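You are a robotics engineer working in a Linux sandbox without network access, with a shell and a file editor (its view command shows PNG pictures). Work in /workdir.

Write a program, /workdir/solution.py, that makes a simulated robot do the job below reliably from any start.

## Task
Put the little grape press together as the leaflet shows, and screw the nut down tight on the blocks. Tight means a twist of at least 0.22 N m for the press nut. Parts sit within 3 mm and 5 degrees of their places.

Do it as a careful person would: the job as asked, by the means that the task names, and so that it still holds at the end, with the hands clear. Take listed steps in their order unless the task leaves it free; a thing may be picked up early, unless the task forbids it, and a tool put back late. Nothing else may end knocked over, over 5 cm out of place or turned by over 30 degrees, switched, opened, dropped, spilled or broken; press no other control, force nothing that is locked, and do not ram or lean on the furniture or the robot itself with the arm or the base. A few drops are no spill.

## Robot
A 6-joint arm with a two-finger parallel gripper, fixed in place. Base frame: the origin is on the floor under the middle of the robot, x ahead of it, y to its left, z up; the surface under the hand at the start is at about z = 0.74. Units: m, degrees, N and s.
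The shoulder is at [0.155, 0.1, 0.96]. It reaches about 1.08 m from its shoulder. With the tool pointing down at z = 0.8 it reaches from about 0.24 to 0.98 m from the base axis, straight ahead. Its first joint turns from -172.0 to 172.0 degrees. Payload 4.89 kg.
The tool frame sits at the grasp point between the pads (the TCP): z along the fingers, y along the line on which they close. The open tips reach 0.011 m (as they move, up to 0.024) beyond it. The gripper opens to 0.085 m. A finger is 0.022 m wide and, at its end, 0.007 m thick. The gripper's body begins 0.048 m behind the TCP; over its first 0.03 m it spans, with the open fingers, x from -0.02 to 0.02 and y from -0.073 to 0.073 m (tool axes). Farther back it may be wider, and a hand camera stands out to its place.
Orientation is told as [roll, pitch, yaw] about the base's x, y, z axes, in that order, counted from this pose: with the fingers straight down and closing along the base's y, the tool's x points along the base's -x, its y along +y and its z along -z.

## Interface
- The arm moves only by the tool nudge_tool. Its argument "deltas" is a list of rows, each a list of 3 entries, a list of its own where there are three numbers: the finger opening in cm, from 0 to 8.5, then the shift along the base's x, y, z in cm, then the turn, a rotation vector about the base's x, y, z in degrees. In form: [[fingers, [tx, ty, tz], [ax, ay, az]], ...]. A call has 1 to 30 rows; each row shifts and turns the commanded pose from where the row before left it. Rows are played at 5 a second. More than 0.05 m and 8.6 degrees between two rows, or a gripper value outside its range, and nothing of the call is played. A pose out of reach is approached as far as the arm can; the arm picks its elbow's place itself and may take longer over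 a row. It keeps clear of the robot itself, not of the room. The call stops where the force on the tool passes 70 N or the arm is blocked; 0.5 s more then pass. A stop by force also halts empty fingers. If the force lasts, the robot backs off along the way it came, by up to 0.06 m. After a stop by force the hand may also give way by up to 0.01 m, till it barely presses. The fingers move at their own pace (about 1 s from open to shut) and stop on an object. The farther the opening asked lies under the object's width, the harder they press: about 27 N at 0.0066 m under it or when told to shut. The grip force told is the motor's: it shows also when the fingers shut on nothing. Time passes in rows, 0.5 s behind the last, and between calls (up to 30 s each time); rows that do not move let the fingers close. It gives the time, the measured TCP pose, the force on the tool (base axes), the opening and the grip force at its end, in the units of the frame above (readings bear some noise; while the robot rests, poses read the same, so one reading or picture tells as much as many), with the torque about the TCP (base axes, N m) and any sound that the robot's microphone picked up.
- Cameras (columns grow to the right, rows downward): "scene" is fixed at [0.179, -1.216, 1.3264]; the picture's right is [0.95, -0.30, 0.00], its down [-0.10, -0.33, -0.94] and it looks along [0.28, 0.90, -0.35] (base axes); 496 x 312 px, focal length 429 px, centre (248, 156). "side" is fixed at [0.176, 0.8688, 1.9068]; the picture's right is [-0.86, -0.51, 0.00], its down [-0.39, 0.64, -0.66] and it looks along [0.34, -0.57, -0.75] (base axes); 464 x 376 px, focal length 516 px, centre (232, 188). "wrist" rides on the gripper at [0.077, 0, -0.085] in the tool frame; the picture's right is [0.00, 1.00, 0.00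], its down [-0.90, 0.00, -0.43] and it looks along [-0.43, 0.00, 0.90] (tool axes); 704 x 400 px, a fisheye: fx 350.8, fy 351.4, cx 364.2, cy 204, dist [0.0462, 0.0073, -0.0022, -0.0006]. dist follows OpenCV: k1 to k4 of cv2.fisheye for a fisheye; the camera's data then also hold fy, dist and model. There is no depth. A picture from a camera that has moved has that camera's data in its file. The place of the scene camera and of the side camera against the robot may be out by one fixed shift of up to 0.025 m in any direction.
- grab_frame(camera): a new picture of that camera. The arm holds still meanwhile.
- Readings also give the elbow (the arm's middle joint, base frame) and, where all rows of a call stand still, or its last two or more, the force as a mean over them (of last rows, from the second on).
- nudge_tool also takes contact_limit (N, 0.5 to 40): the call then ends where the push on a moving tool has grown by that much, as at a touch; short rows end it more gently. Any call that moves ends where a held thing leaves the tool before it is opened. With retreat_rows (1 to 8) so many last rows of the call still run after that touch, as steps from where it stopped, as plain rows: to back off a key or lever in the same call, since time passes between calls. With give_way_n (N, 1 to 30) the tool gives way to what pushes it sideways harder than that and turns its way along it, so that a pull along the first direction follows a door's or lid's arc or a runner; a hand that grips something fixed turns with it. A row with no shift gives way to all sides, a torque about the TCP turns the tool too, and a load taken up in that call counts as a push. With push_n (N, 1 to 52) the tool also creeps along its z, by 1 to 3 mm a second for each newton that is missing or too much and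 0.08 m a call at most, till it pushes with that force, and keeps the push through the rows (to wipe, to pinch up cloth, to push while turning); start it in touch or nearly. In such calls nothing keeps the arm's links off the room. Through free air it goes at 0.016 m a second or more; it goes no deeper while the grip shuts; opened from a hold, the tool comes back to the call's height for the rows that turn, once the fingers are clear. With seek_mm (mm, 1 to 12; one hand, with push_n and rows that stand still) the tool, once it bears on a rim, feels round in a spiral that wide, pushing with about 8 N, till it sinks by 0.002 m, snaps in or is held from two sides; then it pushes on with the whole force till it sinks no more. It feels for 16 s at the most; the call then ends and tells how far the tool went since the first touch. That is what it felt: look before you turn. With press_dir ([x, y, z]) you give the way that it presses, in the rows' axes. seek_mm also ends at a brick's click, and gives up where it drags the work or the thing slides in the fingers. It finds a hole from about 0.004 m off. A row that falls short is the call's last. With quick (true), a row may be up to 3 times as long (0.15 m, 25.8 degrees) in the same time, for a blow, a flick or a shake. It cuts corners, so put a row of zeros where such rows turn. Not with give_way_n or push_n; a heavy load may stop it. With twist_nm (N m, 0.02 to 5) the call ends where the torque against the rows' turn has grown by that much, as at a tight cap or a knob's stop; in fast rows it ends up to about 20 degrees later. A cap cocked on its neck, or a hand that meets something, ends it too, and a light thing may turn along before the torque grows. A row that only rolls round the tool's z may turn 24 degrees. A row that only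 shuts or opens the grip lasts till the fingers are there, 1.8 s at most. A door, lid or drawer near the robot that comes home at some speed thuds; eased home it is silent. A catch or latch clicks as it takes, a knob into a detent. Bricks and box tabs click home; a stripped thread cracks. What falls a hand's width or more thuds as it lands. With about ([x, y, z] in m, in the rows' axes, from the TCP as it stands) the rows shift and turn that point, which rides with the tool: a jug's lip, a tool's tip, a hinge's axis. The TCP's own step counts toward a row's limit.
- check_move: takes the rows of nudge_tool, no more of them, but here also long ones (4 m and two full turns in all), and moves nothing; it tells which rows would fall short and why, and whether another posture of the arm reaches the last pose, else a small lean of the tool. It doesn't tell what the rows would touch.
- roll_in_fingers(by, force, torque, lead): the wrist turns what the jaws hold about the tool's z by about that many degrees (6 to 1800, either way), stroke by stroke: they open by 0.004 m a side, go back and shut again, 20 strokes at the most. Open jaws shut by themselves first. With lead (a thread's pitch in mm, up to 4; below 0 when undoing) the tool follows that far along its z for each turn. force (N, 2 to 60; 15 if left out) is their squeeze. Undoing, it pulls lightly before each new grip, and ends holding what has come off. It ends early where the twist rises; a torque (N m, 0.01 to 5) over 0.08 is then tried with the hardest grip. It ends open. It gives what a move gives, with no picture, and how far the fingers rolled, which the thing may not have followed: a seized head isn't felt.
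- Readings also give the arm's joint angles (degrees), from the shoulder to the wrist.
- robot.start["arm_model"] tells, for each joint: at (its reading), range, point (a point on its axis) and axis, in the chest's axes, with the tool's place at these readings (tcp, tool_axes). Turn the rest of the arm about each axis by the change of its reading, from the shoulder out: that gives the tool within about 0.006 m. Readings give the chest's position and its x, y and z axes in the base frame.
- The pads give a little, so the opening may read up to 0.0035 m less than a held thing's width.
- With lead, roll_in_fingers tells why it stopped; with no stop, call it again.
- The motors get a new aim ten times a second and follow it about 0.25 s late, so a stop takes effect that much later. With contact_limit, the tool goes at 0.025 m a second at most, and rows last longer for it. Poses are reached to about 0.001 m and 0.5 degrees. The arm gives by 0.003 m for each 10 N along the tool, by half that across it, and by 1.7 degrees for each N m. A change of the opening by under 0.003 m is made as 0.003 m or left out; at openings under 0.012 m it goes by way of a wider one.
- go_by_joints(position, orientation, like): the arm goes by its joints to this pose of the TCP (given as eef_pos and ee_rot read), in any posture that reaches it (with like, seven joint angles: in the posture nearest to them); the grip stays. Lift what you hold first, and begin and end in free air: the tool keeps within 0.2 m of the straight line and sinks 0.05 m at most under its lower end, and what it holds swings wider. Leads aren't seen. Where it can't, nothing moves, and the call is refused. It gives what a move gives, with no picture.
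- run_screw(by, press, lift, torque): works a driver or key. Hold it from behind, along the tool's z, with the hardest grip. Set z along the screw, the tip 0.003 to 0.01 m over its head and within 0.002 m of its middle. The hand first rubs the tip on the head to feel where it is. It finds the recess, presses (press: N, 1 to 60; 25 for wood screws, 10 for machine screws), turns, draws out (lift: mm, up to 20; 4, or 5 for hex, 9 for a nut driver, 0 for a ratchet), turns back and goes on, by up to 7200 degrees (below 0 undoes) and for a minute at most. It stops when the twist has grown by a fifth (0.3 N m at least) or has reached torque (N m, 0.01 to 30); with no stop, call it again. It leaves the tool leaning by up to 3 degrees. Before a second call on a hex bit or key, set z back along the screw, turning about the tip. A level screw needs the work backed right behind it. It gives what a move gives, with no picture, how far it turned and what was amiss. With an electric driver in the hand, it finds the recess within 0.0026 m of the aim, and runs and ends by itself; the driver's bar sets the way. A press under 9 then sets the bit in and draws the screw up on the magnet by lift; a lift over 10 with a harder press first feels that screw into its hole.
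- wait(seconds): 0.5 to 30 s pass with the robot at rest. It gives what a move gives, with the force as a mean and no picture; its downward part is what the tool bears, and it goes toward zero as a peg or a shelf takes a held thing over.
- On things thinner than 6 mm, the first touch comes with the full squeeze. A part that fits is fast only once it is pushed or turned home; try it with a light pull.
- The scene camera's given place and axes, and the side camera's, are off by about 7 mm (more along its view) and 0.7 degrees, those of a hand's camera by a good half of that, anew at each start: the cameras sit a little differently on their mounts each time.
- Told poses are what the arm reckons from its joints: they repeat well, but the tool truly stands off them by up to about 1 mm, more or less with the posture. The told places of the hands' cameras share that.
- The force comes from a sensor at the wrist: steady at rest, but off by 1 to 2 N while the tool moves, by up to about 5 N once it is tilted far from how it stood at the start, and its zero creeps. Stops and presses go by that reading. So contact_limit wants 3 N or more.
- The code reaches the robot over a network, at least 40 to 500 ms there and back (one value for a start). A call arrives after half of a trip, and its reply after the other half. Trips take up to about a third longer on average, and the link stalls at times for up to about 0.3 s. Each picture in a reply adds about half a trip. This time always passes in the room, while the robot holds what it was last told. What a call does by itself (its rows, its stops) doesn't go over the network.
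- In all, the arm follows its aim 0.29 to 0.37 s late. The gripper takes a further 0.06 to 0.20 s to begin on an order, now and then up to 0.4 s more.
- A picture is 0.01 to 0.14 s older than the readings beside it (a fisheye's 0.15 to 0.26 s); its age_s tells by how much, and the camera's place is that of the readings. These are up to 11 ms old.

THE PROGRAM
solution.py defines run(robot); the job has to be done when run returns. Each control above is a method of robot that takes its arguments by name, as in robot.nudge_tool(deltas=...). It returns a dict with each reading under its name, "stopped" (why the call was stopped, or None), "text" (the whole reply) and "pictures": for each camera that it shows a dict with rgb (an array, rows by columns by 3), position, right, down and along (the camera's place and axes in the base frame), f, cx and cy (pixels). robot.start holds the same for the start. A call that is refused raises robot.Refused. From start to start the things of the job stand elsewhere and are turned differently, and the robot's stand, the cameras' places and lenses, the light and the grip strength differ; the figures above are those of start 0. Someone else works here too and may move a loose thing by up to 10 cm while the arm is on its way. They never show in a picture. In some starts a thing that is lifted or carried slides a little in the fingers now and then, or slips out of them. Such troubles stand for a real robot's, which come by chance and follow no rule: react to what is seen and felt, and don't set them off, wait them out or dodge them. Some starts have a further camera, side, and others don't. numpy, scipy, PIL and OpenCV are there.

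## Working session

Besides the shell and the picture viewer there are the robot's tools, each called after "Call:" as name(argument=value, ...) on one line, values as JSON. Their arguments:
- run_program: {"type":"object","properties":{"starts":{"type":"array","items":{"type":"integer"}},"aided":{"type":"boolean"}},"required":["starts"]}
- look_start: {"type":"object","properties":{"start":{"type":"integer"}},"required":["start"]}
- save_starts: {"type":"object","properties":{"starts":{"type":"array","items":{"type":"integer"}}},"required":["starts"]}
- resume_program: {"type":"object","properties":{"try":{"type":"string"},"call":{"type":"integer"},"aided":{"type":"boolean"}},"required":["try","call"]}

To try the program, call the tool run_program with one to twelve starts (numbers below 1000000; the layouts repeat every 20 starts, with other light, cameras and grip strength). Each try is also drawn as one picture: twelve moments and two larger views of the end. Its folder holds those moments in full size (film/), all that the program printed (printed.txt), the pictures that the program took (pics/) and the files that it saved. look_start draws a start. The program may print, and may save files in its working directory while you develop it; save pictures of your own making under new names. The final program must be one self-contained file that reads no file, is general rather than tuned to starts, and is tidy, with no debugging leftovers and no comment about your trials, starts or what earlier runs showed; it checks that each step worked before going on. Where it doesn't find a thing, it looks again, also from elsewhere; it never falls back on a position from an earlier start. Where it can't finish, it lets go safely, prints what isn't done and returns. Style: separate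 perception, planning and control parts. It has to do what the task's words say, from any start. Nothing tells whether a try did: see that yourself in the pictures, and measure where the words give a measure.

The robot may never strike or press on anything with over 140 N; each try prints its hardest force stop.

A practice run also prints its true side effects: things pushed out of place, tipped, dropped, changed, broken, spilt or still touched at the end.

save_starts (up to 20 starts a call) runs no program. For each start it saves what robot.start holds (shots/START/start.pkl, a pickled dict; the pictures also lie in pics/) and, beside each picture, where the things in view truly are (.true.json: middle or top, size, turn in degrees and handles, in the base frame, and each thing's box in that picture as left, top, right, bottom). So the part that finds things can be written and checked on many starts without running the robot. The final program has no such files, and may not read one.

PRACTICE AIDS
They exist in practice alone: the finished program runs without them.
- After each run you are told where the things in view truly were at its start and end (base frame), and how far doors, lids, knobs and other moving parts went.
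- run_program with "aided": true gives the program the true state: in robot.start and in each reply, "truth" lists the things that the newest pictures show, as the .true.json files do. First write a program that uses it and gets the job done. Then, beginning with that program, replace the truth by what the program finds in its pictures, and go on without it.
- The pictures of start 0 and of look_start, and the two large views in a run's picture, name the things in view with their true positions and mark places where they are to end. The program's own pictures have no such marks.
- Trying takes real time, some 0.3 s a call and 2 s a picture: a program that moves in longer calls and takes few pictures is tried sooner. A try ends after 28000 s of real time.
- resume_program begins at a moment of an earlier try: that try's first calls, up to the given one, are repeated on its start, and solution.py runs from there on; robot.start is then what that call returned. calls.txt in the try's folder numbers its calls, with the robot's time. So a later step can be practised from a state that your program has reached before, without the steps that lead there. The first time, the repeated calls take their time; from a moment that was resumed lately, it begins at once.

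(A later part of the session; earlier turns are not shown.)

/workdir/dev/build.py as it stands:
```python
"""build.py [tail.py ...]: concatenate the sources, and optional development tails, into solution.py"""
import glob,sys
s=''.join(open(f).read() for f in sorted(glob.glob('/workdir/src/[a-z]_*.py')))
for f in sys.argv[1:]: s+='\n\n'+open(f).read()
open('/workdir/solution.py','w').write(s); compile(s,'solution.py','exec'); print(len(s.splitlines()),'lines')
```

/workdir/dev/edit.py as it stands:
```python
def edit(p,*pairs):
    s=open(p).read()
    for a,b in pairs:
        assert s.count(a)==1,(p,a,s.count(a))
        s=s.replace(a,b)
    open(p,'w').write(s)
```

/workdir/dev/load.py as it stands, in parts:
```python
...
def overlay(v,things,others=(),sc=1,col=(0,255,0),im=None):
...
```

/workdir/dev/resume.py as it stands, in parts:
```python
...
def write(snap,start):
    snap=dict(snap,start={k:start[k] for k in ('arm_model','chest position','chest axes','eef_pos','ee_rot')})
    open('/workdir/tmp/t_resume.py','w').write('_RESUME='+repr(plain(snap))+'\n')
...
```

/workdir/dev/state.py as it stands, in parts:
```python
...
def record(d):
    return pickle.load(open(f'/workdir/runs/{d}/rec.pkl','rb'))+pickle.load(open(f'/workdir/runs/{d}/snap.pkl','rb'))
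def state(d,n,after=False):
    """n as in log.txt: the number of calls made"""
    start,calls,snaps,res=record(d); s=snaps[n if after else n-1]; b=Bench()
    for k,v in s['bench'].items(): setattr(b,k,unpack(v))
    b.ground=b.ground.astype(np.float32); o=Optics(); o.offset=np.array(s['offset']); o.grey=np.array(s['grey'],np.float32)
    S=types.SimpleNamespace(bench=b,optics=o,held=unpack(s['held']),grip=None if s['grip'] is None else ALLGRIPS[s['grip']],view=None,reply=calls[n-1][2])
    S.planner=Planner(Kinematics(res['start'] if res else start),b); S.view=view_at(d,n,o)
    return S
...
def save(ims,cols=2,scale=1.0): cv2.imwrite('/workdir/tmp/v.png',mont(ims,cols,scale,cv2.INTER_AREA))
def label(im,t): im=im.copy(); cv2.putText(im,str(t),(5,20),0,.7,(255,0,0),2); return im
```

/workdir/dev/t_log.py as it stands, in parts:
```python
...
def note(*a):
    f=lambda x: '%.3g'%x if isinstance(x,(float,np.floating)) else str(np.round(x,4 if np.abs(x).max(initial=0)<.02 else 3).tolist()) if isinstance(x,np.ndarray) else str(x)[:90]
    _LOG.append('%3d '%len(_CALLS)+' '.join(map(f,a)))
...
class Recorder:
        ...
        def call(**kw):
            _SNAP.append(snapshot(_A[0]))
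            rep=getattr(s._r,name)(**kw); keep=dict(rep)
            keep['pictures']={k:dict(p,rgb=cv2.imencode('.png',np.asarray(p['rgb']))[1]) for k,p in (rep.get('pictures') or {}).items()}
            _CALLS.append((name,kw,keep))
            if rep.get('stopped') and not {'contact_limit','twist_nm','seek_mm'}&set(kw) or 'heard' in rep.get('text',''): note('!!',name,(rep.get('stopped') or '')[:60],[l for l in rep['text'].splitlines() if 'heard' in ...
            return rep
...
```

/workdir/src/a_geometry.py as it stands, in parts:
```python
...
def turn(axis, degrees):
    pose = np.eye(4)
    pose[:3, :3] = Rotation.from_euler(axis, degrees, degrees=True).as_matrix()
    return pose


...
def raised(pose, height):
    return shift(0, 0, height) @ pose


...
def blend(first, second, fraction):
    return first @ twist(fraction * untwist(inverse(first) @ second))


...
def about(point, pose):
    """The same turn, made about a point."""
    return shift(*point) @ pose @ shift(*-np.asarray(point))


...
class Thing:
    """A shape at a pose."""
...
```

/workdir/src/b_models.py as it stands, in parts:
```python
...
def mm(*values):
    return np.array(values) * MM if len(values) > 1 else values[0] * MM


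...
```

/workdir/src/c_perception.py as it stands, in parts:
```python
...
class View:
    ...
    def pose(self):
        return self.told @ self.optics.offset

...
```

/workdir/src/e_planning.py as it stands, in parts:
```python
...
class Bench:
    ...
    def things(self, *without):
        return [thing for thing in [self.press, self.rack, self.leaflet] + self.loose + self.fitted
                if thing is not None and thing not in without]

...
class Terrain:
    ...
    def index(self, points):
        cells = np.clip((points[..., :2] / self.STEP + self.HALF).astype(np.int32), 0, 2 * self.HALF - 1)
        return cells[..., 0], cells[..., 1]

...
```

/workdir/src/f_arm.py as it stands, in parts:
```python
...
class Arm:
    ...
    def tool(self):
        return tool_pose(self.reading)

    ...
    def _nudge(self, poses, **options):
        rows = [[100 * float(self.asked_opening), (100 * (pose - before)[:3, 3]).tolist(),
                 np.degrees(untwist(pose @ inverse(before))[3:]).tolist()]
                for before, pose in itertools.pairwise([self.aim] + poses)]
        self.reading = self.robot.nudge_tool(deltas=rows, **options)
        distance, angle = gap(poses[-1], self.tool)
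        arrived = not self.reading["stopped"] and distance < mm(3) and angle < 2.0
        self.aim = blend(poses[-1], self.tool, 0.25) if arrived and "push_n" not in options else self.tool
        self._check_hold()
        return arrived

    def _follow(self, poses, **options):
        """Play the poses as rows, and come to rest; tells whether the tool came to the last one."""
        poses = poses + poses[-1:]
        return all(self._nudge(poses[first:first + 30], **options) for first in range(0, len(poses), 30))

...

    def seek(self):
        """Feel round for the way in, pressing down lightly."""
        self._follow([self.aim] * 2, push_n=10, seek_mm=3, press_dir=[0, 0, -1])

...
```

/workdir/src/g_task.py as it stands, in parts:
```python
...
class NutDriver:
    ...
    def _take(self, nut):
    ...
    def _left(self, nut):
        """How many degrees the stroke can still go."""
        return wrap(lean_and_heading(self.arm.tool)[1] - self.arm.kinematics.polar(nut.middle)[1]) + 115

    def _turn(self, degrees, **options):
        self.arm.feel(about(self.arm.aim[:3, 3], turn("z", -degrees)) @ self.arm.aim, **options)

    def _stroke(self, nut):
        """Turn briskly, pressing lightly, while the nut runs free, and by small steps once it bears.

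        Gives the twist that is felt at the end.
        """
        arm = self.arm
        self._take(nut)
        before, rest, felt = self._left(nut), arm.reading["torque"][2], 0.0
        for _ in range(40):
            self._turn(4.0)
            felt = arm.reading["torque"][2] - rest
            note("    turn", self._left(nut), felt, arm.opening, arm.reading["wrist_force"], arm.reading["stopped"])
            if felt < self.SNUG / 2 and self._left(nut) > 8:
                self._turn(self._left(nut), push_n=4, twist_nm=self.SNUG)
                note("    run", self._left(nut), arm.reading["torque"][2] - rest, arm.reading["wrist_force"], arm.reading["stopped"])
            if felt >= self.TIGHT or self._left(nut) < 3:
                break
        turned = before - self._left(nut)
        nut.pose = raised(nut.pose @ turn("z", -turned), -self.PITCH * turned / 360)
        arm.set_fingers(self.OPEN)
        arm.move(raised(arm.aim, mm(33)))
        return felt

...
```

```bash
cd /workdir; grep -v confidence runs/020_start6/log.txt | cut -c1-170 | awk 'NR<14 || $1>85'
```

```text
  3   nut 0.86 0.75 [0.5 0.3 3.8 | 0.0 0.0 -0.7] 156
  6     turn 120 0.05 0.0308 [2.0, -4.8, 0.8] None
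  7     run -0.101 0.07 [-3.3, -5.3, 3.2] None
 12   nut 0.674 0.753 [0.0 -0.3 -0.1 | 0.0 0.0 0.9] 155
 15     turn 177 0.05 0.0308 [-0.3, 0.0, 1.1] None
 17     run 0.128 0.03 [-3.2, -4.6, 4.3] None
 22   nut 0.668 0.747 [-0.2 0.0 -0.2 | 0.0 0.0 -1.0] 154
 25     turn 175 0.02 0.0308 [0.7, -0.6, 1.3] None
 27     run -0.201 0.02 [-2.3, -4.3, 3.8] None
 32   nut 0.698 0.724 [-0.1 -0.1 0.2 | 0.0 0.0 1.0] 153
 35     turn 177 0.04 0.0308 [1.4, -0.2, 1.3] None
 37     run -0.479 0.05 [-6.0, -7.8, 3.7] None
 39 TROUBLE the arm did not get where it was sent [0.789, -0.072, 0.959]
 87     turn 176 0.02 0.0308 [-3.4, 0.9, 1.2] None
 89     run -0.174 0.02 [-6.5, -2.8, 4.4] None
 94   nut 0.71 0.719 [-0.1 0.0 -0.2 | 0.0 0.0 -0.1] 149
 97     turn 176 0.02 0.0308 [-0.7, 0.0, 1.4] None
 99     run -0.00732 0.04 [-7.3, -7.8, 4.3] None
101 TROUBLE the arm did not get where it was sent [0.789, -0.072, 0.955]
113     refind press 0.627 [-0.2 0.1 -0.2 | 0.0 0.0 0.0]
113     check hoop 0.653 [-0.1 0.1 0.1 | 0.0 0.0 -0.0]
116   nut 0.685 0.787 [-0.1 -0.1 0.6 | 0.0 0.0 0.3] 149
119     turn 176 0.02 0.0308 [-0.1, -0.2, 0.6] None
121     run 0.0392 0.02 [-2.7, 0.9, 3.3] None
126   nut 0.693 0.763 [-0.0 -0.0 0.0 | 0.0 0.0 -0.2] 148
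129     turn 176 0.03 0.0308 [-1.0, 0.2, 1.0] None
131     run 0.0962 0.02 [-8.2, -4.9, 5.0] None
133 TROUBLE the arm did not get where it was sent [0.79, -0.074, 0.954]
145     refind press 0.607 [-0.2 -0.2 -0.1 | 0.0 0.0 0.1]
145     check hoop 0.655 [0.0 0.0 0.2 | 0.0 0.0 0.0]
148   nut 0.737 0.789 [0.1 0.1 0.2 | 0.0 0.0 0.2] 147
151     turn 176 0.02 0.0308 [-0.6, -0.5, 1.0] None
153     run -0.102 0.03 [-2.9, -4.6, 3.9] None
158   nut 0.661 0.795 [-0.1 0.0 0.1 | 0.0 0.0 -0.0] 147
161     turn 176 0.02 0.0308 [0.6, 0.4, 0.9] None
162     run 121 -0.17 [0.3, -0.4, 1.5] stopped in row 13: the torque grew by the amount asked; the commanded pose is now the meas
163     turn 118 0.26 0.0308 [-0.4, -0.5, 0.5] None
164     turn 114 0.17 0.0308 [-0.2, 0.3, 0.9] None
165     turn 110 0.09 0.0304 [-0.8, 0.3, 1.1] None
166     turn 106 0.05 0.03 [-0.2, -0.5, 1.1] None
167     run 104 -0.23 [-0.3, -0.2, 0.8] stopped in row 2: the torque grew by the amount asked; the commanded pose is now the measu
168     turn 102 0.37 0.03 [-0.6, -0.1, 0.6] None
169     turn 97.8 0.49 0.03 [-0.8, -0.2, 0.5] None
170     turn 93.9 0.48 0.0304 [-1.0, -0.1, -0.1] None
171     turn 89.7 0.36 0.0308 [-0.6, 0.0, 0.4] None
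172     turn 85.6 0.32 0.0308 [-1.0, -0.4, 0.5] None
173     turn 81.6 0.26 0.0308 [-0.5, -0.5, 0.8] None
174     turn 77.5 0.16 0.0308 [-0.9, -0.3, 0.8] None
175     turn 73.4 0.19 0.0304 [-0.6, 0.1, 0.6] None
176     turn 70 0.57 0.0304 [-0.3, 0.9, 0.5] None
180   nut 0.687 0.782 [0.2 0.1 -0.1 | 0.0 0.0 42.2] 146
191     refind press 0.625 [0.2 -0.0 -0.2 | 0.0 0.0 -0.6]
191     check hoop 0.643 [-0.0 0.0 0.1 | 0.0 0.0 0.0]
192 cpu 23.7
```

View /workdir/runs/020_start6/film.png

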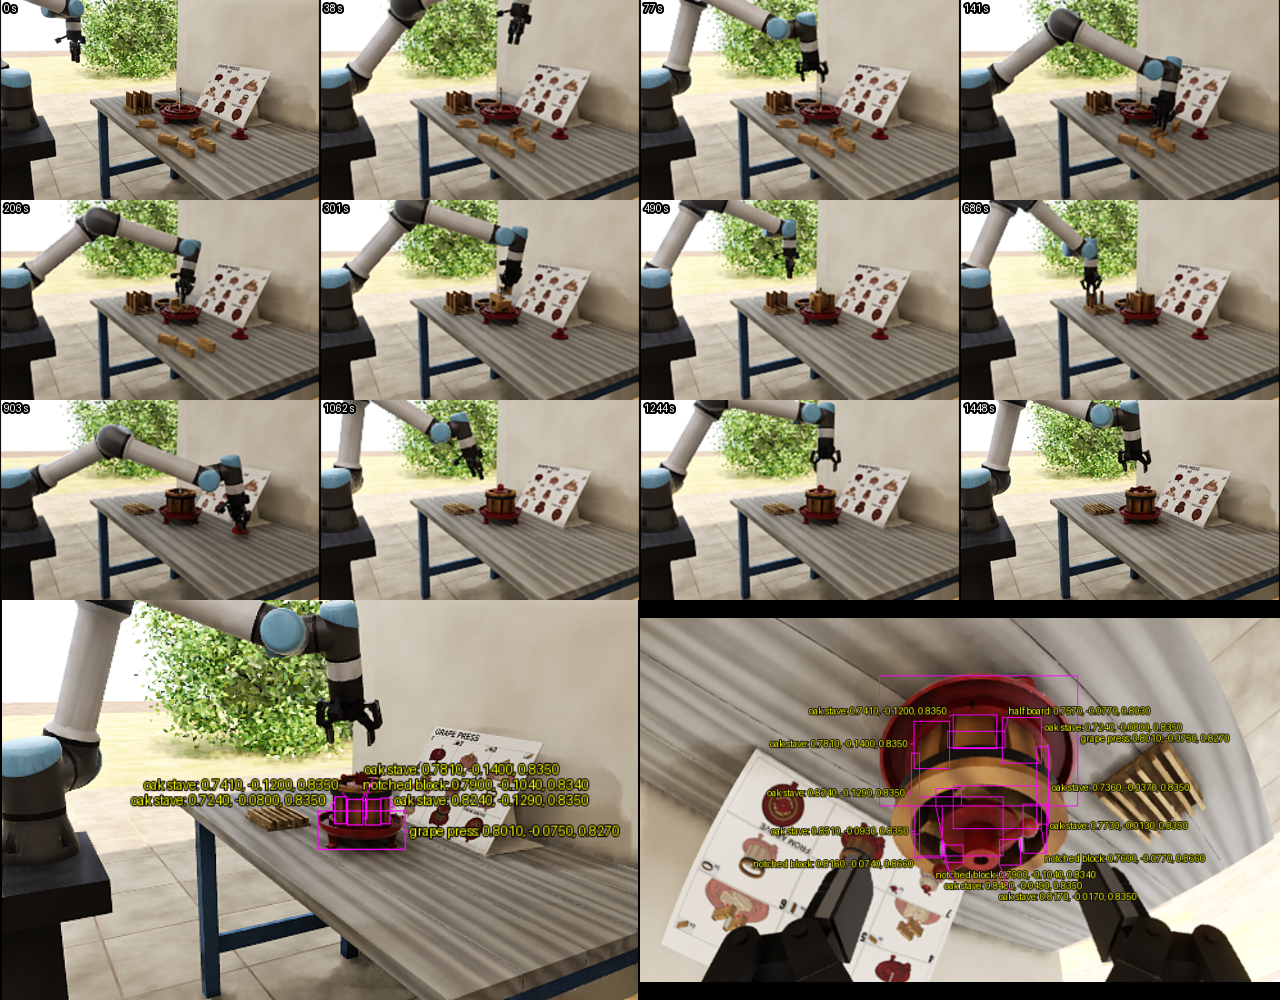

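```bash
cd /workdir && cat > tmp/q.py <<'EOF'
exec(open('/workdir/dev/state.py').read())
d='020_start6'; calls=record(d)[1]
print(state(d,30).bench.press.pose[:3,3]*1e3)
for n in list(range(2,40)):
    name,kw,r=calls[n-1]
    if name=='grab_frame': continue
    rot=sum(x[2][2] for x in kw['deltas']); sh=np.sum([x[1] for x in kw['deltas']],0)*10
    print(n,len(kw['deltas']),'cmd',np.round(sh,1),'%.1f'%rot,list(kw)[1:],np.round(np.array(r['eef_pos'])*1e3,1),r['ee_rot'],'w',r['gripper_width'],'F',r['wrist_force'],r['torque'][:2])
print(calls[36][2]['text'][-400:]); print(calls[38][2]['text'][-300:])
EOF
python3 tmp/q.py
```

```text
[788.07232913 -74.8102739  738.55409882]
2 3 cmd [  0.   0. -12.] -0.0 [] [788.3 -75.  960.3] [-0.1, 0.1, 4.1] w 0.0425 F [0.6, -0.1, 1.0] [0.03, 0.09]
4 11 cmd [  0.2   0.3 -29.2] -0.7 ['contact_limit'] [788.9 -74.1 931. ] [-0.1, 0.1, 3.2] w 0.0425 F [0.5, -0.3, 0.6] [0.06, 0.07]
5 1 cmd [0. 0. 0.] 0.0 [] [788.9 -75.1 931. ] [-0.2, 0.1, 3.2] w 0.0308 F [0.7, -2.7, 1.5] [0.17, 0.12]
6 2 cmd [0. 0. 0.] -4.0 [] [788.9 -75.1 931. ] [-0.2, 0.1, -0.6] w 0.0308 F [2.0, -4.8, 0.8] [-0.09, 0.06]
7 23 cmd [ 0. -0.  0.] -120.3 ['push_n', 'twist_nm'] [787.5 -75.7 930.3] [-0.1, -0.3, -121.0] w 0.0308 F [-3.3, -5.3, 3.2] [0.04, 0.11]
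8 1 cmd [0. 0. 0.] 0.0 [] [787.5 -75.7 930.3] [-0.2, -0.3, -121.0] w 0.0425 F [0.5, -0.3, 0.9] [0.08, 0.08]
9 5 cmd [ 0. -0. 33.] -0.0 [] [788.5 -74.  962.3] [-0.1, 0.2, -121.0] w 0.0425 F [0.2, -0.4, 0.3] [0.08, 0.03]
10 30 cmd [0.7 0.5 0.4] 172.7 [] [788.8 -73.9 962.2] [0.2, 0.2, 51.5] w 0.0425 F [-0.3, -0.1, 0.6] [0.03, -0.04]
11 3 cmd [-0.1 -0.2  0.3] 7.5 [] [788.4 -74.6 962.2] [0.2, 0.1, 59.1] w 0.0425 F [0.3, -0.3, 0.5] [0.07, 0.06]
13 11 cmd [ -0.3  -0.3 -32.8] 1.0 ['contact_limit'] [788.2 -74.5 929.6] [0.2, 0.1, 60.1] w 0.0425 F [0.4, -0.1, 1.1] [0.05, 0.06]
14 1 cmd [0. 0. 0.] 0.0 [] [788.2 -74.6 929.7] [0.2, 0.1, 60.1] w 0.0308 F [0.3, -0.6, 0.9] [0.07, 0.0]
15 2 cmd [0. 0. 0.] -4.0 [] [788.3 -74.6 929.6] [0.2, 0.2, 56.1] w 0.0308 F [-0.3, 0.0, 1.1] [0.06, -0.03]
16 30 cmd [0. 0. 0.] -173.3 ['push_n', 'twist_nm'] [787.7 -75.8 928.6] [0.0, 0.2, -117.5] w 0.0308 F [-2.2, -1.9, 3.6] [0.03, -0.07]
17 2 cmd [0.5 1.  1.3] -3.4 ['push_n', 'twist_nm'] [787.7 -75.7 928.6] [0.0, 0.0, -120.8] w 0.0308 F [-3.2, -4.6, 4.3] [0.04, 0.02]
18 1 cmd [0. 0. 0.] 0.0 [] [787.7 -75.7 928.6] [0.0, 0.0, -121.0] w 0.0425 F [0.3, -0.3, 0.9] [0.07, 0.03]
19 5 cmd [ 0.  0. 33.] -0.0 [] [788.6 -73.8 961.5] [0.0, 0.0, -121.0] w 0.0425 F [0.2, 0.2, 0.2] [-0.01, 0.03]
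20 30 cmd [0.2 0.2 0.9] 172.7 [] [788.7 -73.7 961. ] [0.0, 0.1, 51.9] w 0.0425 F [0.4, -0.3, 0.3] [0.07, 0.08]
21 3 cmd [-0.1 -0.3  0.4] 7.4 [] [788.7 -73.6 961. ] [0.0, 0.1, 59.4] w 0.0425 F [0.5, 0.2, 0.4] [0.0, 0.07]
23 11 cmd [ -0.2  -0.1 -32.8] -1.1 ['contact_limit'] [788.1 -74.8 928.5] [0.0, 0.1, 58.3] w 0.0425 F [-0.1, -0.5, 0.5] [0.1, -0.01]
24 1 cmd [0. 0. 0.] 0.0 [] [788.2 -74.9 928.5] [0.0, 0.1, 58.3] w 0.0308 F [0.6, -0.7, 0.5] [0.09, -0.02]
25 2 cmd [0. 0. 0.] -4.0 [] [788.2 -74.9 928.5] [0.0, 0.1, 54.5] w 0.0308 F [0.7, -0.6, 1.3] [0.13, 0.07]
26 30 cmd [0. 0. 0.] -171.7 ['push_n', 'twist_nm'] [787.8 -75.6 927.6] [-0.1, -0.2, -117.5] w 0.0308 F [-3.2, -3.8, 4.5] [-0.01, 0.1]
27 2 cmd [0.3 0.8 1.2] -3.6 ['push_n', 'twist_nm'] [787.7 -75.6 927.6] [0.0, 0.1, -121.1] w 0.0308 F [-2.3, -4.3, 3.8] [0.07, 0.34]
28 1 cmd [0. 0. 0.] 0.0 [] [787.7 -75.7 927.5] [0.0, 0.1, -121.2] w 0.0425 F [0.3, -0.1, 0.9] [0.05, 0.06]
29 5 cmd [ 0. -0. 33.] 0.0 [] [788.8 -73.4 959.8] [0.0, 0.6, -121.2] w 0.0425 F [0.7, 0.1, 0.7] [-0.01, 0.09]
30 30 cmd [0.1 0.2 1. ] 172.5 [] [789.3 -73.2 960.3] [0.4, 0.2, 51.5] w 0.0425 F [0.4, 0.0, 0.7] [0.01, 0.07]
31 3 cmd [-0.3 -0.4  0.3] 7.4 [] [788.6 -73.9 960.2] [0.0, 0.2, 58.6] w 0.0425 F [0.1, -0.3, 0.6] [0.08, 0.01]
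33 11 cmd [ -0.2  -0.4 -32.5] 1.0 ['contact_limit'] [788.4 -73.8 927.8] [0.0, 0.2, 59.7] w 0.0425 F [0.0, 0.0, 1.3] [0.02, 0.0]
34 1 cmd [0. 0. 0.] 0.0 [] [788.5 -73.9 927.9] [0.0, 0.2, 59.7] w 0.0308 F [0.3, -0.1, 1.8] [-0.01, -0.04]
35 2 cmd [0. 0. 0.] -4.0 [] [788.6 -73.9 927.9] [0.0, 0.2, 56.1] w 0.0308 F [1.4, -0.2, 1.3] [0.03, 0.19]
36 30 cmd [0. 0. 0.] -173.3 ['push_n', 'twist_nm'] [787.5 -76.2 927. ] [-0.1, -0.2, -117.3] w 0.0308 F [-3.5, -3.7, 2.9] [0.02, 0.06]
37 2 cmd [0.8 1.9 1.2] -3.9 ['push_n', 'twist_nm'] [787.4 -76.1 927. ] [0.0, -0.3, -121.4] w 0.0308 F [-6.0, -7.8, 3.7] [-0.02, 0.29]
38 1 cmd [0. 0. 0.] 0.0 [] [787.4 -76.2 927. ] [0.0, -0.3, -121.4] w 0.0425 F [-0.1, 0.0, 0.8] [0.03, -0.02]
39 5 cmd [ 0. -0. 33.] 0.0 [] [789.1 -72.2 959.1] [0.0, 0.3, -121.4] w 0.0425 F [-0.1, 0.2, 0.4] [0.0, -0.01]
 0.927]
ee_rot: [0.0, -0.3, -121.4]
wrist_force: [-6.0, -7.8, 3.7]
torque: [-0.02, 0.29, 0.05]
gripper_width: 0.0308
grasp_force: 31.8
joint angles: [-16.4, 36.2, 0.0, 73.7, 109.9, 90.3, 105.0]
elbow: [0.3029, -0.0639, 1.3029]
joints allow a turn about the tool's z of: [70.0, -280.0]
chest position: [-0.0, -0.0001, 0.96]
chest axes: [[1.0, 0.0, 0.0002], [0.0, 1.0, 0.0002], [-0.0002, -0.0002, 1.0]]
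1, -0.02]
gripper_width: 0.0425
grasp_force: 0.1
joint angles: [-16.3, 34.9, 0.0, 71.1, 106.0, 89.8, 105.2]
elbow: [0.295, -0.0611, 1.3091]
joints allow a turn about the tool's z of: [70.0, -280.0]
chest position: [0.0002, 0.0001, 0.96]
chest axes: [[1.0, 0.0, 0.0], [0.0, 1.0, 0.0], [0.0, 0.0, 1.0]]
```

```bash
cd /workdir && cat > tmp/e1.py <<'EOF'
import sys; sys.path.insert(0,'/workdir/dev')
from edit import edit
edit('/workdir/src/f_arm.py',
('''        arrived = not self.reading["stopped"] and distance < mm(3) and angle < 2.0
        self.aim = blend(poses[-1], self.tool, 0.25) if arrived and "push_n" not in options else self.tool
''','''        arrived = not self.reading["stopped"] and distance < mm(5) and angle < 2.5
        if not arrived or "seek_mm" in options:
            self.aim = self.tool
        elif "push_n" in options:
            self.aim = raised(poses[-1], self.tool[2, 3] - poses[-1][2, 3] - mm(0.3) * options["push_n"])
        else:
            self.aim = blend(poses[-1], self.tool, 0.25 if distance < mm(2) else 0.8)
'''),
('''    def seek(self):''','''    def roll(self, degrees, **options):
        """Turn evenly about the vertical, in one call."""
        angles = np.linspace(0, degrees, 1 + int(np.ceil(abs(degrees) / 8.2)))[1:]
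        self._follow([about(self.aim[:3, 3], turn("z", angle)) @ self.aim for angle in angles], **options)

    def seek(self):'''))
s=open('/workdir/src/g_task.py').read()
a=s.index('    def _turn(self, degrees'); b=s.index('        turned = before - self._left(nut)')
s=s[:a]+'''    def _stroke(self, nut):
        """Turn briskly, pressing lightly, while the nut runs free, and by small steps once it bears.

        Gives the twist that is felt at the end. Where the fingers slip on the hub, they come up against the handle.
        """
        arm = self.arm
        self._take(nut)
        before, rest = self._left(nut), arm.reading["torque"][2]
        for step in range(60):
            arm.roll(-4.0)
            felt = arm.reading["torque"][2] - rest
            note("    turn", self._left(nut), felt, arm.opening, arm.reading["wrist_force"], arm.reading["stopped"])
            if step == 0 and felt < self.SNUG:
                arm.roll(-self._left(nut), push_n=4, twist_nm=self.SNUG)
                note("    run", self._left(nut), arm.reading["torque"][2] - rest, arm.reading["wrist_force"], arm.reading["stopped"])
            if felt >= self.TIGHT or self._left(nut) < 3:
                break
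'''+s[b:]
open('/workdir/src/g_task.py','w').write(s)
EOF
python3 tmp/e1.py; python3 dev/build.py dev/t_log.py
```

```text
2194 lines
```

Call:
run_program(starts=[2,4,5,7,8,9], aided=true)

```text
start 2: the program ran to its end; ended at 1295 s after 526 calls; force stops 0; side effects: none; picture: runs/021_start2/film.png
truly, at the start (base frame, m): grape press middle [0.473, -0.606, 0.827], turned -137.0 degrees; half board middle [0.2, -0.644, 0.758], turned -121.0 degrees; half board middle [0.098, -0.944, 0.758], turned 141.0 degrees; notched block middle [0.202, -0.753, 0.759], turned 58.0 degrees; notched block middle [0.394, -0.839, 0.759], turned 5.0 degrees; notched block middle [0.367, -0.448, 0.759], turned 152.0 degrees; notched block middle [0.05, -0.731, 0.759], turned 28.0 degrees; oak stave middle [0.598, -0.264, 0.798], turned -146.0 degrees; oak stave middle [0.555, -0.293, 0.798], turned -146.0 degrees; oak stave middle [0.512, -0.322, 0.798], turned -146.0 degrees; oak stave middle [0.623, -0.301, 0.798], turned -146.0 degrees; oak stave middle [0.58, -0.33, 0.798], turned -146.0 degrees; oak stave middle [0.537, -0.359, 0.798], turned -146.0 degrees; oak stave middle [0.648, -0.338, 0.798], turned -146.0 degrees; oak stave middle [0.605, -0.367, 0.798], turned -146.0 degrees; oak stave middle [0.563, -0.397, 0.798], turned -146.0 degrees
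truly, at the end (base frame, m): grape press middle [0.473, -0.606, 0.827], turned -137.0 degrees; half board middle [0.502, -0.639, 0.803], turned -137.0 degrees; half board middle [0.461, -0.593, 0.803], turned 43.0 degrees; notched block middle [0.463, -0.594, 0.866], turned 43.0 degrees; notched block middle [0.461, -0.635, 0.834], turned 132.0 degrees; notched block middle [0.502, -0.597, 0.834], turned 132.0 degrees; notched block middle [0.499, -0.637, 0.866], turned 42.0 degrees; oak stave middle [0.525, -0.663, 0.835], turned -138.0 degrees; oak stave middle [0.456, -0.555, 0.835], turned -157.0 degrees; oak stave middle [0.484, -0.68, 0.835], turned -177.0 degrees; oak stave middle [0.424, -0.585, 0.835], turned -117.0 degrees; oak stave middle [0.536, -0.581, 0.835], turned 123.0 degrees; oak stave middle [0.418, -0.63, 0.835], turned -77.0 degrees; oak stave middle [0.442, -0.667, 0.835], turned 143.0 degrees; oak stave middle [0.546, -0.624, 0.835], turned -97.0 degrees; oak stave middle [0.501, -0.554, 0.835], turned -17.0 degrees
Trouble: the block slipped out of the fingers.
Trouble: the block slipped out of the fingers.
Trouble: the stave does not go into its place.
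The press is together and its nut is tight.

start 4: the program did not end by itself; ended at 638 s after 229 calls; force stops 0; side effects: none; picture: runs/021_start4/film.png
truly, at the start (base frame, m): grape press middle [0.433, -0.626, 0.827], turned 39.0 degrees; half board middle [0.177, -0.588, 0.758], turned 116.0 degrees; half board middle [0.032, -0.795, 0.758], turned -67.0 degrees; notched block middle [0.243, -0.72, 0.759], turned 140.0 degrees; notched block middle [0.057, -0.671, 0.759], turned 47.0 degrees; notched block middle [0.096, -0.717, 0.759], turned 25.0 degrees; notched block middle [0.105, -0.986, 0.759], turned 41.0 degrees; oak stave middle [0.539, -0.331, 0.798], turned -122.0 degrees; oak stave middle [0.511, -0.375, 0.798], turned -122.0 degrees; oak stave middle [0.483, -0.418, 0.798], turned -122.0 degrees; oak stave middle [0.577, -0.355, 0.798], turned -122.0 degrees; oak stave middle [0.549, -0.399, 0.798], turned -122.0 degrees; oak stave middle [0.521, -0.443, 0.798], turned -122.0 degrees; oak stave middle [0.615, -0.379, 0.798], turned -122.0 degrees; oak stave middle [0.587, -0.423, 0.798], turned -122.0 degrees; oak stave middle [0.559, -0.467, 0.798], turned -122.0 degrees
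truly, at the end (base frame, m): grape press middle [0.433, -0.626, 0.827], turned 39.0 degrees; half board middle [0.405, -0.592, 0.803], turned 39.0 degrees; half board middle [0.445, -0.641, 0.803], turned -141.0 degrees; notched block middle [0.447, -0.598, 0.834], turned 129.0 degrees; notched block middle [0.407, -0.595, 0.866], turned 39.0 degrees; notched block middle [0.403, -0.634, 0.834], turned 129.0 degrees; notched block middle [0.443, -0.638, 0.866], turned 39.0 degrees; oak stave middle [0.539, -0.331, 0.798], turned -122.0 degrees; oak stave middle [0.467, -0.567, 0.835], turned -41.0 degrees; oak stave middle [0.361, -0.603, 0.835], turned 79.0 degrees; oak stave middle [0.577, -0.355, 0.798], turned -122.0 degrees; oak stave middle [0.368, -0.647, 0.835], turned -61.0 degrees; oak stave middle [0.489, -0.605, 0.835], turned 99.0 degrees; oak stave middle [0.693, -0.456, 0.758], turned -44.0 degrees; oak stave middle [0.425, -0.551, 0.835], turned 179.0 degrees; oak stave middle [0.402, -0.676, 0.835], turned 159.0 degrees
Trouble: the stave slipped out of the fingers.

start 5: the program ran to its end; ended at 1057 s after 435 calls; force stops 0; side effects: none; picture: runs/021_start5/film.png
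truly, at the start (base frame, m): grape press middle [0.558, 0.422, 0.827], turned -63.0 degrees; half board middle [0.668, 0.195, 0.758], turned -177.0 degrees; half board middle [0.744, 0.048, 0.758], turned 98.0 degrees; notched block middle [0.812, 0.139, 0.759], turned 1.0 degrees; notched block middle [0.769, 0.478, 0.759], turned -54.0 degrees; notched block middle [0.744, 0.339, 0.759], turned 30.0 degrees; notched block middle [0.993, 0.293, 0.759], turned -147.0 degrees; oak stave middle [0.283, 0.613, 0.798], turned -63.0 degrees; oak stave middle [0.307, 0.567, 0.798], turned -63.0 degrees; oak stave middle [0.331, 0.52, 0.798], turned -63.0 degrees; oak stave middle [0.323, 0.633, 0.798], turned -63.0 degrees; oak stave middle [0.347, 0.587, 0.798], turned -63.0 degrees; oak stave middle [0.371, 0.541, 0.798], turned -63.0 degrees; oak stave middle [0.363, 0.654, 0.798], turned -63.0 degrees; oak stave middle [0.387, 0.608, 0.798], turned -63.0 degrees; oak stave middle [0.411, 0.562, 0.798], turned -63.0 degrees
truly, at the end (base frame, m): grape press middle [0.558, 0.422, 0.827], turned -63.0 degrees; half board middle [0.542, 0.414, 0.803], turned 117.0 degrees; half board middle [0.597, 0.443, 0.803], turned -63.0 degrees; notched block middle [0.545, 0.415, 0.866], turned -63.0 degrees; notched block middle [0.557, 0.453, 0.834], turned 27.0 degrees; notched block middle [0.582, 0.403, 0.834], turned 26.0 degrees; notched block middle [0.595, 0.44, 0.866], turned -63.0 degrees; oak stave middle [0.627, 0.458, 0.835], turned -63.0 degrees; oak stave middle [0.609, 0.377, 0.835], turned -143.0 degrees; oak stave middle [0.595, 0.488, 0.835], turned -23.0 degrees; oak stave middle [0.525, 0.381, 0.835], turned -43.0 degrees; oak stave middle [0.551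, 0.49, 0.835], turned -163.0 degrees; oak stave middle [0.566, 0.363, 0.835], turned -3.0 degrees; oak stave middle [0.505, 0.42, 0.835], turned -83.0 degrees; oak stave middle [0.632, 0.414, 0.835], turned -103.0 degrees; oak stave middle [0.514, 0.463, 0.835], turned 57.0 degrees
The press is together and its nut is tight.

start 7: the program ran to its end; ended at 1182 s after 477 calls; force stops 0; side effects: none; picture: runs/021_start7/film.png
truly, at the start (base frame, m): grape press middle [0.73, -0.037, 0.827], turned -90.0 degrees; half board middle [0.594, -0.34, 0.758], turned -5.0 degrees; half board middle [0.576, -0.465, 0.758], turned -111.0 degrees; notched block middle [0.827, -0.217, 0.759], turned -28.0 degrees; notched block middle [0.93, -0.08, 0.759], turned -122.0 degrees; notched block middle [0.751, -0.497, 0.759], turned -91.0 degrees; notched block middle [0.608, -0.216, 0.759], turned -62.0 degrees; oak stave middle [0.638, 0.274, 0.798], turned -127.0 degrees; oak stave middle [0.606, 0.233, 0.798], turned -127.0 degrees; oak stave middle [0.575, 0.191, 0.798], turned -127.0 degrees; oak stave middle [0.674, 0.247, 0.798], turned -127.0 degrees; oak stave middle [0.642, 0.205, 0.798], turned -127.0 degrees; oak stave middle [0.611, 0.164, 0.798], turned -127.0 degrees; oak stave middle [0.709, 0.219, 0.798], turned -127.0 degrees; oak stave middle [0.678, 0.178, 0.798], turned -127.0 degrees; oak stave middle [0.646, 0.137, 0.798], turned -127.0 degrees
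truly, at the end (base frame, m): grape press middle [0.73, -0.037, 0.827], turned -90.0 degrees; half board middle [0.774, -0.037, 0.803], turned -90.0 degrees; half board middle [0.712, -0.036, 0.803], turned 90.0 degrees; notched block middle [0.744, -0.008, 0.834], turned -1.0 degrees; notched block middle [0.744, -0.065, 0.834], turned -1.0 degrees; notched block middle [0.772, -0.038, 0.866], turned -91.0 degrees; notched block middle [0.716, -0.035, 0.866], turned -91.0 degrees; oak stave middle [0.808, -0.037, 0.835], turned -90.0 degrees; oak stave middle [0.682, -0.058, 0.835], turned -70.0 degrees; oak stave middle [0.754, -0.101, 0.835], turned -171.0 degrees; oak stave middle [0.683, -0.014, 0.835], turned -110.0 degrees; oak stave middle [0.755, 0.027, 0.835], turned 169.0 degrees; oak stave middle [0.794, 0.005, 0.835], turned -51.0 degrees; oak stave middle [0.793, -0.078, 0.835], turned -130.0 degrees; oak stave middle [0.711, -0.093, 0.835], turned -29.0 degrees; oak stave middle [0.712, 0.02, 0.835], turned -150.0 degrees
Trouble: the stave does not go into its place.
The press is together and its nut is tight.

start 8: the program ran to its end; ended at 1060 s after 437 calls; force stops 0; side effects: none; picture: runs/021_start8/film.png
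truly, at the start (base frame, m): grape press middle [0.707, -0.168, 0.827], turned 94.0 degrees; half board middle [0.491, -0.094, 0.758], turned -148.0 degrees; half board middle [0.497, -0.407, 0.758], turned 174.0 degrees; notched block middle [0.61, -0.372, 0.759], turned -89.0 degrees; notched block middle [0.505, -0.259, 0.759], turned 88.0 degrees; notched block middle [0.53, -0.588, 0.759], turned 143.0 degrees; notched block middle [0.714, -0.462, 0.759], turned 172.0 degrees; oak stave middle [0.506, 0.211, 0.798], turned -112.0 degrees; oak stave middle [0.487, 0.163, 0.798], turned -112.0 degrees; oak stave middle [0.467, 0.115, 0.798], turned -112.0 degrees; oak stave middle [0.548, 0.194, 0.798], turned -112.0 degrees; oak stave middle [0.528, 0.146, 0.798], turned -112.0 degrees; oak stave middle [0.509, 0.098, 0.798], turned -112.0 degrees; oak stave middle [0.589, 0.177, 0.798], turned -112.0 degrees; oak stave middle [0.57, 0.129, 0.798], turned -112.0 degrees; oak stave middle [0.55, 0.081, 0.798], turned -112.0 degrees
truly, at the end (base frame, m): grape press middle [0.707, -0.167, 0.827], turned 94.0 degrees; half board middle [0.663, -0.171, 0.803], turned 95.0 degrees; half board middle [0.725, -0.165, 0.803], turned -86.0 degrees; notched block middle [0.696, -0.196, 0.834], turned 4.0 degrees; notched block middle [0.691, -0.14, 0.834], turned -176.0 degrees; notched block middle [0.721, -0.167, 0.866], turned 94.0 degrees; notched block middle [0.665, -0.169, 0.866], turned 94.0 degrees; oak stave middle [0.629, -0.173, 0.835], turned -85.0 degrees; oak stave middle [0.753, -0.141, 0.835], turned -65.0 degrees; oak stave middle [0.678, -0.105, 0.835], turned -166.0 degrees; oak stave middle [0.756, -0.186, 0.835], turned -105.0 degrees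; oak stave middle [0.641, -0.131, 0.835], turned -126.0 degrees; oak stave middle [0.647, -0.214, 0.835], turned 135.0 degrees; oak stave middle [0.687, -0.233, 0.835], turned 174.0 degrees; oak stave middle [0.722, -0.109, 0.835], turned 154.0 degrees; oak stave middle [0.73, -0.222, 0.835], turned -146.0 degrees
The press is together and its nut is tight.

start 9: the program ran to its end; ended at 1428 s after 544 calls; force stops 0; side effects: none; picture: runs/021_start9/film.png
truly, at the start (base frame, m): grape press middle [0.587, 0.616, 0.827], turned 140.0 degrees; half board middle [0.818, 0.201, 0.758], turned 84.0 degrees; half board middle [0.701, 0.287, 0.758], turned -86.0 degrees; notched block middle [0.697, 0.431, 0.759], turned 83.0 degrees; notched block middle [0.507, 0.416, 0.759], turned 170.0 degrees; notched block middle [0.794, 0.373, 0.759], turned -114.0 degrees; notched block middle [0.667, 0.179, 0.759], turned -22.0 degrees; oak stave middle [0.223, 0.71, 0.798], turned -35.0 degrees; oak stave middle [0.266, 0.681, 0.798], turned -35.0 degrees; oak stave middle [0.309, 0.651, 0.798], turned -35.0 degrees; oak stave middle [0.249, 0.747, 0.798], turned -35.0 degrees; oak stave middle [0.291, 0.718, 0.798], turned -35.0 degrees; oak stave middle [0.334, 0.688, 0.798], turned -35.0 degrees; oak stave middle [0.274, 0.784, 0.798], turned -35.0 degrees; oak stave middle [0.317, 0.755, 0.798], turned -35.0 degrees; oak stave middle [0.36, 0.725, 0.798], turned -35.0 degrees
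truly, at the end (base frame, m): grape press middle [0.587, 0.616, 0.827], turned 140.0 degrees; half board middle [0.558, 0.582, 0.803], turned 140.0 degrees; half board middle [0.598, 0.63, 0.803], turned -39.0 degrees; notched block middle [0.556, 0.624, 0.834], turned 51.0 degrees; notched block middle [0.599, 0.588, 0.834], turned -129.0 degrees; notched block middle [0.56, 0.584, 0.866], turned -40.0 degrees; notched block middle [0.595, 0.627, 0.866], turned -40.0 degrees; oak stave middle [0.601, 0.667, 0.835], turned -20.0 degrees; oak stave middle [0.522, 0.639, 0.835], turned -120.0 degrees; oak stave middle [0.578, 0.541, 0.835], turned 180.0 degrees; oak stave middle [0.635, 0.638, 0.835], turned -60.0 degrees; oak stave middle [0.621, 0.556, 0.835], turned 40.0 degrees; oak stave middle [0.557, 0.667, 0.835], turned -160.0 degrees; oak stave middle [0.537, 0.556, 0.835], turned -40.0 degrees; oak stave middle [0.515, 0.594, 0.835], turned -79.0 degrees; oak stave middle [0.642, 0.594, 0.835], turned -100.0 degrees
Trouble: the half board is not where it was.
Trouble: the block may not have stayed in its place.
Trouble: the stave does not go into its place.
Trouble: the stave slipped out of the fingers.
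The press is together and its nut is tight.
```

```bash
cd /workdir; ls -la runs/021_start4 | head -20; cat runs/021_start4/printed.txt; tail -5 runs/021_start4/calls.txt | cut -c1-200; free -m; for s in 2 5 7 8 9; do stat -c '%y' runs/021_start$s/log.txt; tail -1 runs/021_start$s/log.txt; done
```

```text
total 1964
drwxr-xr-x  4 agent agent    4096 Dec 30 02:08 .
drwxr-xr-x 40 agent agent    4096 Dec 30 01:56 ..
-rw-r--r--  1 agent agent    5121 Jan  1  1970 calls.txt
drwxr-xr-x  2 agent agent    4096 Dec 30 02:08 film
-rw-r--r--  1 agent agent 1861810 Jan  1  1970 film.png
drwxr-xr-x  2 agent agent   12288 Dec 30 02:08 pics
-rw-r--r--  1 agent agent      47 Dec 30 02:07 printed.txt
-rw-r--r--  1 agent agent  110487 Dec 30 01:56 solution.py
Trouble: the stave slipped out of the fingers.
225 627.2 s grab_frame
226 631.6 s nudge_tool
227 632.0 s grab_frame
228 637.7 s nudge_tool
229 638.0 s grab_frame
               total        used        free      shared  buff/cache   available
Mem:            3984         365        3444          13         399        3619
Swap:              0           0           0
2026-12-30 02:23:21.738547280 +0000
526 cpu 112
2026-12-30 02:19:10.628442863 +0000
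435 cpu 83.6
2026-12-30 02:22:04.106333194 +0000
477 cpu 123
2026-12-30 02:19:44.942361806 +0000
437 cpu 120
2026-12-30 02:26:38.829190791 +0000
544 cpu 154
```

```bash
cd /workdir && cat > dev/tr.sh <<'EOF'
#!/bin/bash
# tr.sh RUN [before] [after]: the log round each trouble
grep -v 'confidence\|  base \|  turn \|  run ' /workdir/runs/$1/log.txt | grep -B${2:-6} -A${3:-6} TROUBLE | cut -c1-150
EOF
chmod +x dev/tr.sh; dev/tr.sh 021_start2 7 4; echo; dev/tr.sh 021_start7 9 1
```

```text
 86   touch [-0.0 -0.6 0.2 | -0.2 0.2 0.1] [0.9, 0.2, 1.5]
 89   left 0.912 [0.1 -0.7 0.1 | 0.0 0.0 -0.0]
 89 plan block press 0 [20.0 0.0 16.0 | 0.0 15.0 0.0] [0.0 -28.0 107.0 | 0.0 0.0 0.0]
 91   confirm block 0.83 [-1.1 -0.0 0.1 | 0.0 0.0 -1.8]
 93   confirm block 0.626 [-0.2 -0.1 0.2 | 0.0 0.0 0.1]
 94   shut 0.018 28 [0.0 -0.3 -0.1 | -0.0 0.2 0.1]
 96 !! nudge_tool stopped in row 11: the held thing left the tool; the command []
 96 TROUBLE the block slipped out of the fingers [0.332, -0.618, 0.834]
108     refind press 0.807 [-0.0 -0.2 -0.3 | 0.0 0.0 -0.0]
108     locate block 0.828 [295.0 -637.8 739.1 | -0.0 -0.0 39.4]
108     check block 0.823 [0.1 -0.3 -0.1 | 0.0 0.0 0.2]
108     check block 0.858 [0.2 -0.6 0.0 | 0.0 0.0 -0.0]
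--
120   touch [-0.2 -0.4 -0.0 | -0.2 0.2 0.2] [0.5, -0.3, 1.8]
123   left 0.826 [0.1 -0.4 0.3 | 0.0 0.0 0.2]
123 plan block press 0 [20.0 0.0 16.0 | 0.0 15.0 0.0] [0.0 28.0 107.0 | 0.0 0.0 0.0]
125   confirm block 0.694 [1.3 0.2 -0.2 | 0.0 0.0 -1.8]
127   confirm block 0.677 [0.2 0.2 0.5 | 0.0 0.0 -0.1]
128   shut 0.018 27.8 [0.0 0.1 -0.4 | 0.1 0.1 0.0]
130 !! nudge_tool stopped in row 10: the held thing left the tool; the command []
130 TROUBLE the block slipped out of the fingers [0.199, -0.733, 0.803]
142     locate block 0.842 [153.1 -729.5 739.2 | -0.0 -0.0 30.4]
142 plan block press 0 [26.0 0.0 16.0 | 0.0 15.0 0.0] [0.0 28.0 107.0 | 0.0 0.0 0.0]
144   confirm block 0.809 [0.1 -0.3 0.1 | -0.0 0.0 0.0]
146   confirm block 0.761 [0.5 0.4 -0.3 | 0.0 -0.0 -0.0]
--
223   hold 0.75 [-5.5 -0.0 4.9 | 0.0 -2.7 -0.0]
224   touch [0.7 -0.2 15.4 | -0.0 -0.2 0.3] [0.1, -0.3, 0.5]
225   seek [-0.1 -0.3 12.9 | -0.3 -0.3 -0.9] None
227   hold 0.691 [-6.9 -0.1 3.4 | 0.0 -2.5 -0.0]
229   hold 0.872 [-6.9 -0.1 3.4 | 0.0 -2.5 -0.0]
230   touch [-0.3 0.5 13.9 | -0.0 0.2 0.1] [1.4, -0.6, 0.6]
231   seek [0.3 -1.1 11.9 | 0.1 -0.5 0.2] None
232 TROUBLE the stave does not go into its place [0.553, -0.566, 0.875]
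235   hold 0.536 [-7.5 -0.1 1.4 | 0.0 -3.0 -0.0]
237   hold 0.714 [-6.1 -0.1 0.1 | 0.0 2.4 -0.0]
238   touch [-0.3 0.1 -3.8 | -0.0 0.2 -0.0] [0.6, 0.3, 0.7]
241   left 0.573 [-2.5 0.5 -0.5 | 0.0 0.0 -0.4]

227   shut 0.0101 32.7 [-1.3 -0.5 0.9 | 0.0 0.3 0.6]
230   hold 0.641 [-0.4 0.0 3.0 | -0.0 -0.0 0.0]
232   hold 0.711 [-8.2 0.0 10.2 | -0.0 -6.3 0.0]
233   touch [0.6 0.9 16.0 | 0.1 -0.1 -0.1] [-0.5, 1.3, -1.0]
234   seek [2.2 -1.0 12.0 | -0.5 1.1 1.0] None
236   hold 0.554 [-8.8 -0.0 9.7 | -0.0 -5.9 0.0]
238   hold 0.614 [-8.8 -0.0 9.7 | -0.0 -5.9 0.0]
239   touch [0.3 -0.3 13.0 | -0.2 -0.1 -0.1] [0.7, 0.6, 0.1]
240   seek [-0.2 0.9 12.4 | -0.5 0.7 0.2] None
241 TROUBLE the stave does not go into its place [0.66, -0.063, 0.874]
244   hold 0.903 [-4.3 -0.0 8.3 | -0.0 -2.5 0.0]
```

```bash
cd /workdir && cat > tmp/q.py <<'EOF'
exec(open('/workdir/dev/state.py').read())
ims=[]
for d,n in (('021_start2',221),('021_start2',223),('021_start7',230),('021_start7',232),('021_start9',236),('021_start9',238),('019_start1',158),('019_start1',160)):
    S=state(d,n,after=True); v=S.view
    v.rgb=(255*(v.rgb/255.)**0.6).astype(np.uint8)
    im=overlay(v,[Thing(S.held.shape,v.tool@S.held.pose)],v.hand+S.bench.things(),sc=2.5)
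    ims.append(label(im[280:980,770:1120],d[9:]+' %d'%n))
save(ims,4)
EOF
rm -f tmp/v.png; python3 tmp/q.py; grep -v confidence runs/021_start7/log.txt | awk '$1>164 && $1<182' | cut -c1-140;  dev/tr.sh 021_start9 7 4 | sed -n '10,60p'
```

```text
166   left 0.724 [0.9 0.7 0.2 | 0.0 0.0 -0.2]
166 plan stave press 0 [-17.0 0.0 84.0 | 0.0 0.0 180.0] [41.8 49.8 45.0 | 0.0 0.0 -40.0]
168   confirm stave 0.938 [1.5 1.2 0.3 | 0.0 0.0 1.1]
170   confirm stave 0.747 [-0.0 0.4 -0.1 | 0.0 0.0 -0.6]
171   shut 0.0101 32.5 [0.2 -0.5 0.9 | 0.1 -0.1 0.8]
174   hold 0.838 [-0.7 -0.0 0.6 | -0.0 0.4 -0.0]
174     base 0.868 [-0.3 0.0 0.7 | 0.0 0.0 0.0] off [0.4 22.2 44.6 | -0.2 -0.6 -0.3]
176   hold 0.779 [-0.8 0.0 0.7 | -0.0 0.4 0.0]
176     base 0.858 [-0.1 -0.2 0.3 | 0.0 0.0 -0.0] off [0.1 0.9 24.5 | 0.2 -0.0 -0.3]
177   touch [0.6 0.2 -0.8 | 0.2 -0.2 -0.2] [0.6, 1.1, -1.0]
180   left 0.596 [-0.1 0.0 0.3 | 0.0 0.0 0.9]
180 plan stave press 0 [-1.0 0.0 80.0 | 0.0 0.0 0.0] [-64.0 11.3 45.0 | 0.0 0.0 80.0]
 51     check block 0.795 [0.2 1.9 -0.1 | 0.0 0.0 -4.1]
--
130   confirm block 0.671 [-0.1 -0.1 0.1 | 0.0 0.0 -0.0]
131   shut 0.018 29.9 [0.5 0.6 -0.9 | 0.1 -0.1 -0.3]
134   hold 0.728 [0.6 -0.0 -1.0 | -0.0 0.4 -0.0]
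136   hold 0.72 [0.6 -0.0 -1.0 | -0.0 0.4 0.0]
137   touch [-0.0 -0.1 4.0 | 0.1 -0.0 -0.1] [0.5, 0.4, 1.9]
138   seek [2.3 1.4 1.6 | 0.1 -0.8 1.2] None
141   left 0.794 [2.7 1.0 0.9 | 0.0 0.0 0.8]
141 TROUBLE the block may not have stayed in its place [0.596, 0.627, 0.865]
153     refind press 0.566 [0.7 0.4 -0.2 | 0.0 0.0 0.1]
153     check block 0.801 [0.9 0.8 0.2 | 0.0 0.0 0.5]
153     check block 0.709 [1.8 0.7 0.0 | 0.0 0.0 0.7]
153 plan stave press 0 [17.0 0.0 84.0 | 0.0 0.0 0.0] [-56.3 -32.5 45.0 | 0.0 0.0 120.0]
--
238   hold 0.881 [-7.0 0.0 6.5 | -0.0 -3.9 0.0]
239   touch [0.6 -0.1 13.4 | -0.1 -0.0 0.1] [-0.7, -0.1, 2.0]
240   seek [1.7 -2.0 12.7 | 0.3 -0.6 -0.3] None
242   hold 0.579 [-7.4 0.0 5.9 | -0.0 -3.8 0.0]
244   hold 0.738 [-7.3 0.0 6.0 | -0.0 -3.8 -0.0]
245   touch [-0.2 -0.5 13.0 | -0.3 0.1 0.2] [-0.9, -0.3, 1.3]
246   seek [1.5 0.8 12.3 | -0.2 0.4 -0.3] None
247 TROUBLE the stave does not go into its place [0.504, 0.649, 0.875]
250   hold 0.842 [-6.4 0.0 9.8 | -0.0 0.5 -0.0]
252   hold 0.759 [-6.4 0.0 9.8 | -0.0 0.6 -0.0]
253   touch [0.3 0.1 -7.2 | 0.1 -0.2 0.3] [-0.8, 0.2, 0.8]
255   hold 0.719 [-6.6 0.1 4.5 | -0.0 2.2 -0.0]
--
284   touch [0.3 -0.4 -0.0 | -0.1 0.1 0.1] [-0.6, 0.0, 1.5]
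287   left 0.719 [0.3 0.6 0.4 | 0.0 0.0 0.2]
287 plan stave press 0 [-1.0 0.0 80.0 | 0.0 0.0 180.0] [-22.2 -61.1 45.0 | 0.0 0.0 160.0]
289   confirm stave 0.831 [0.0 0.3 0.1 | 0.0 0.0 -0.4]
291   confirm stave 0.617 [0.4 -0.3 -0.2 | 0.0 0.0 0.6]
292   shut 0.0101 29.8 [0.7 0.2 0.3 | 0.2 0.1 -0.6]
294 !! nudge_tool stopped in row 15: the held thing left the tool; the command []
294 TROUBLE the stave slipped out of the fingers [0.547, 0.734, 0.865]
303     refind press 0.628 [-0.0 0.1 -0.0 | 0.0 0.0 -0.2]
303     locate stave 0.772 [472.0 777.1 757.5 | -97.2 45.8 97.2]
303     check block 0.753 [0.0 0.2 0.2 | 0.0 0.0 0.3]
303     check block 0.756 [-0.1 0.0 0.2 | 0.0 0.0 0.1]
```

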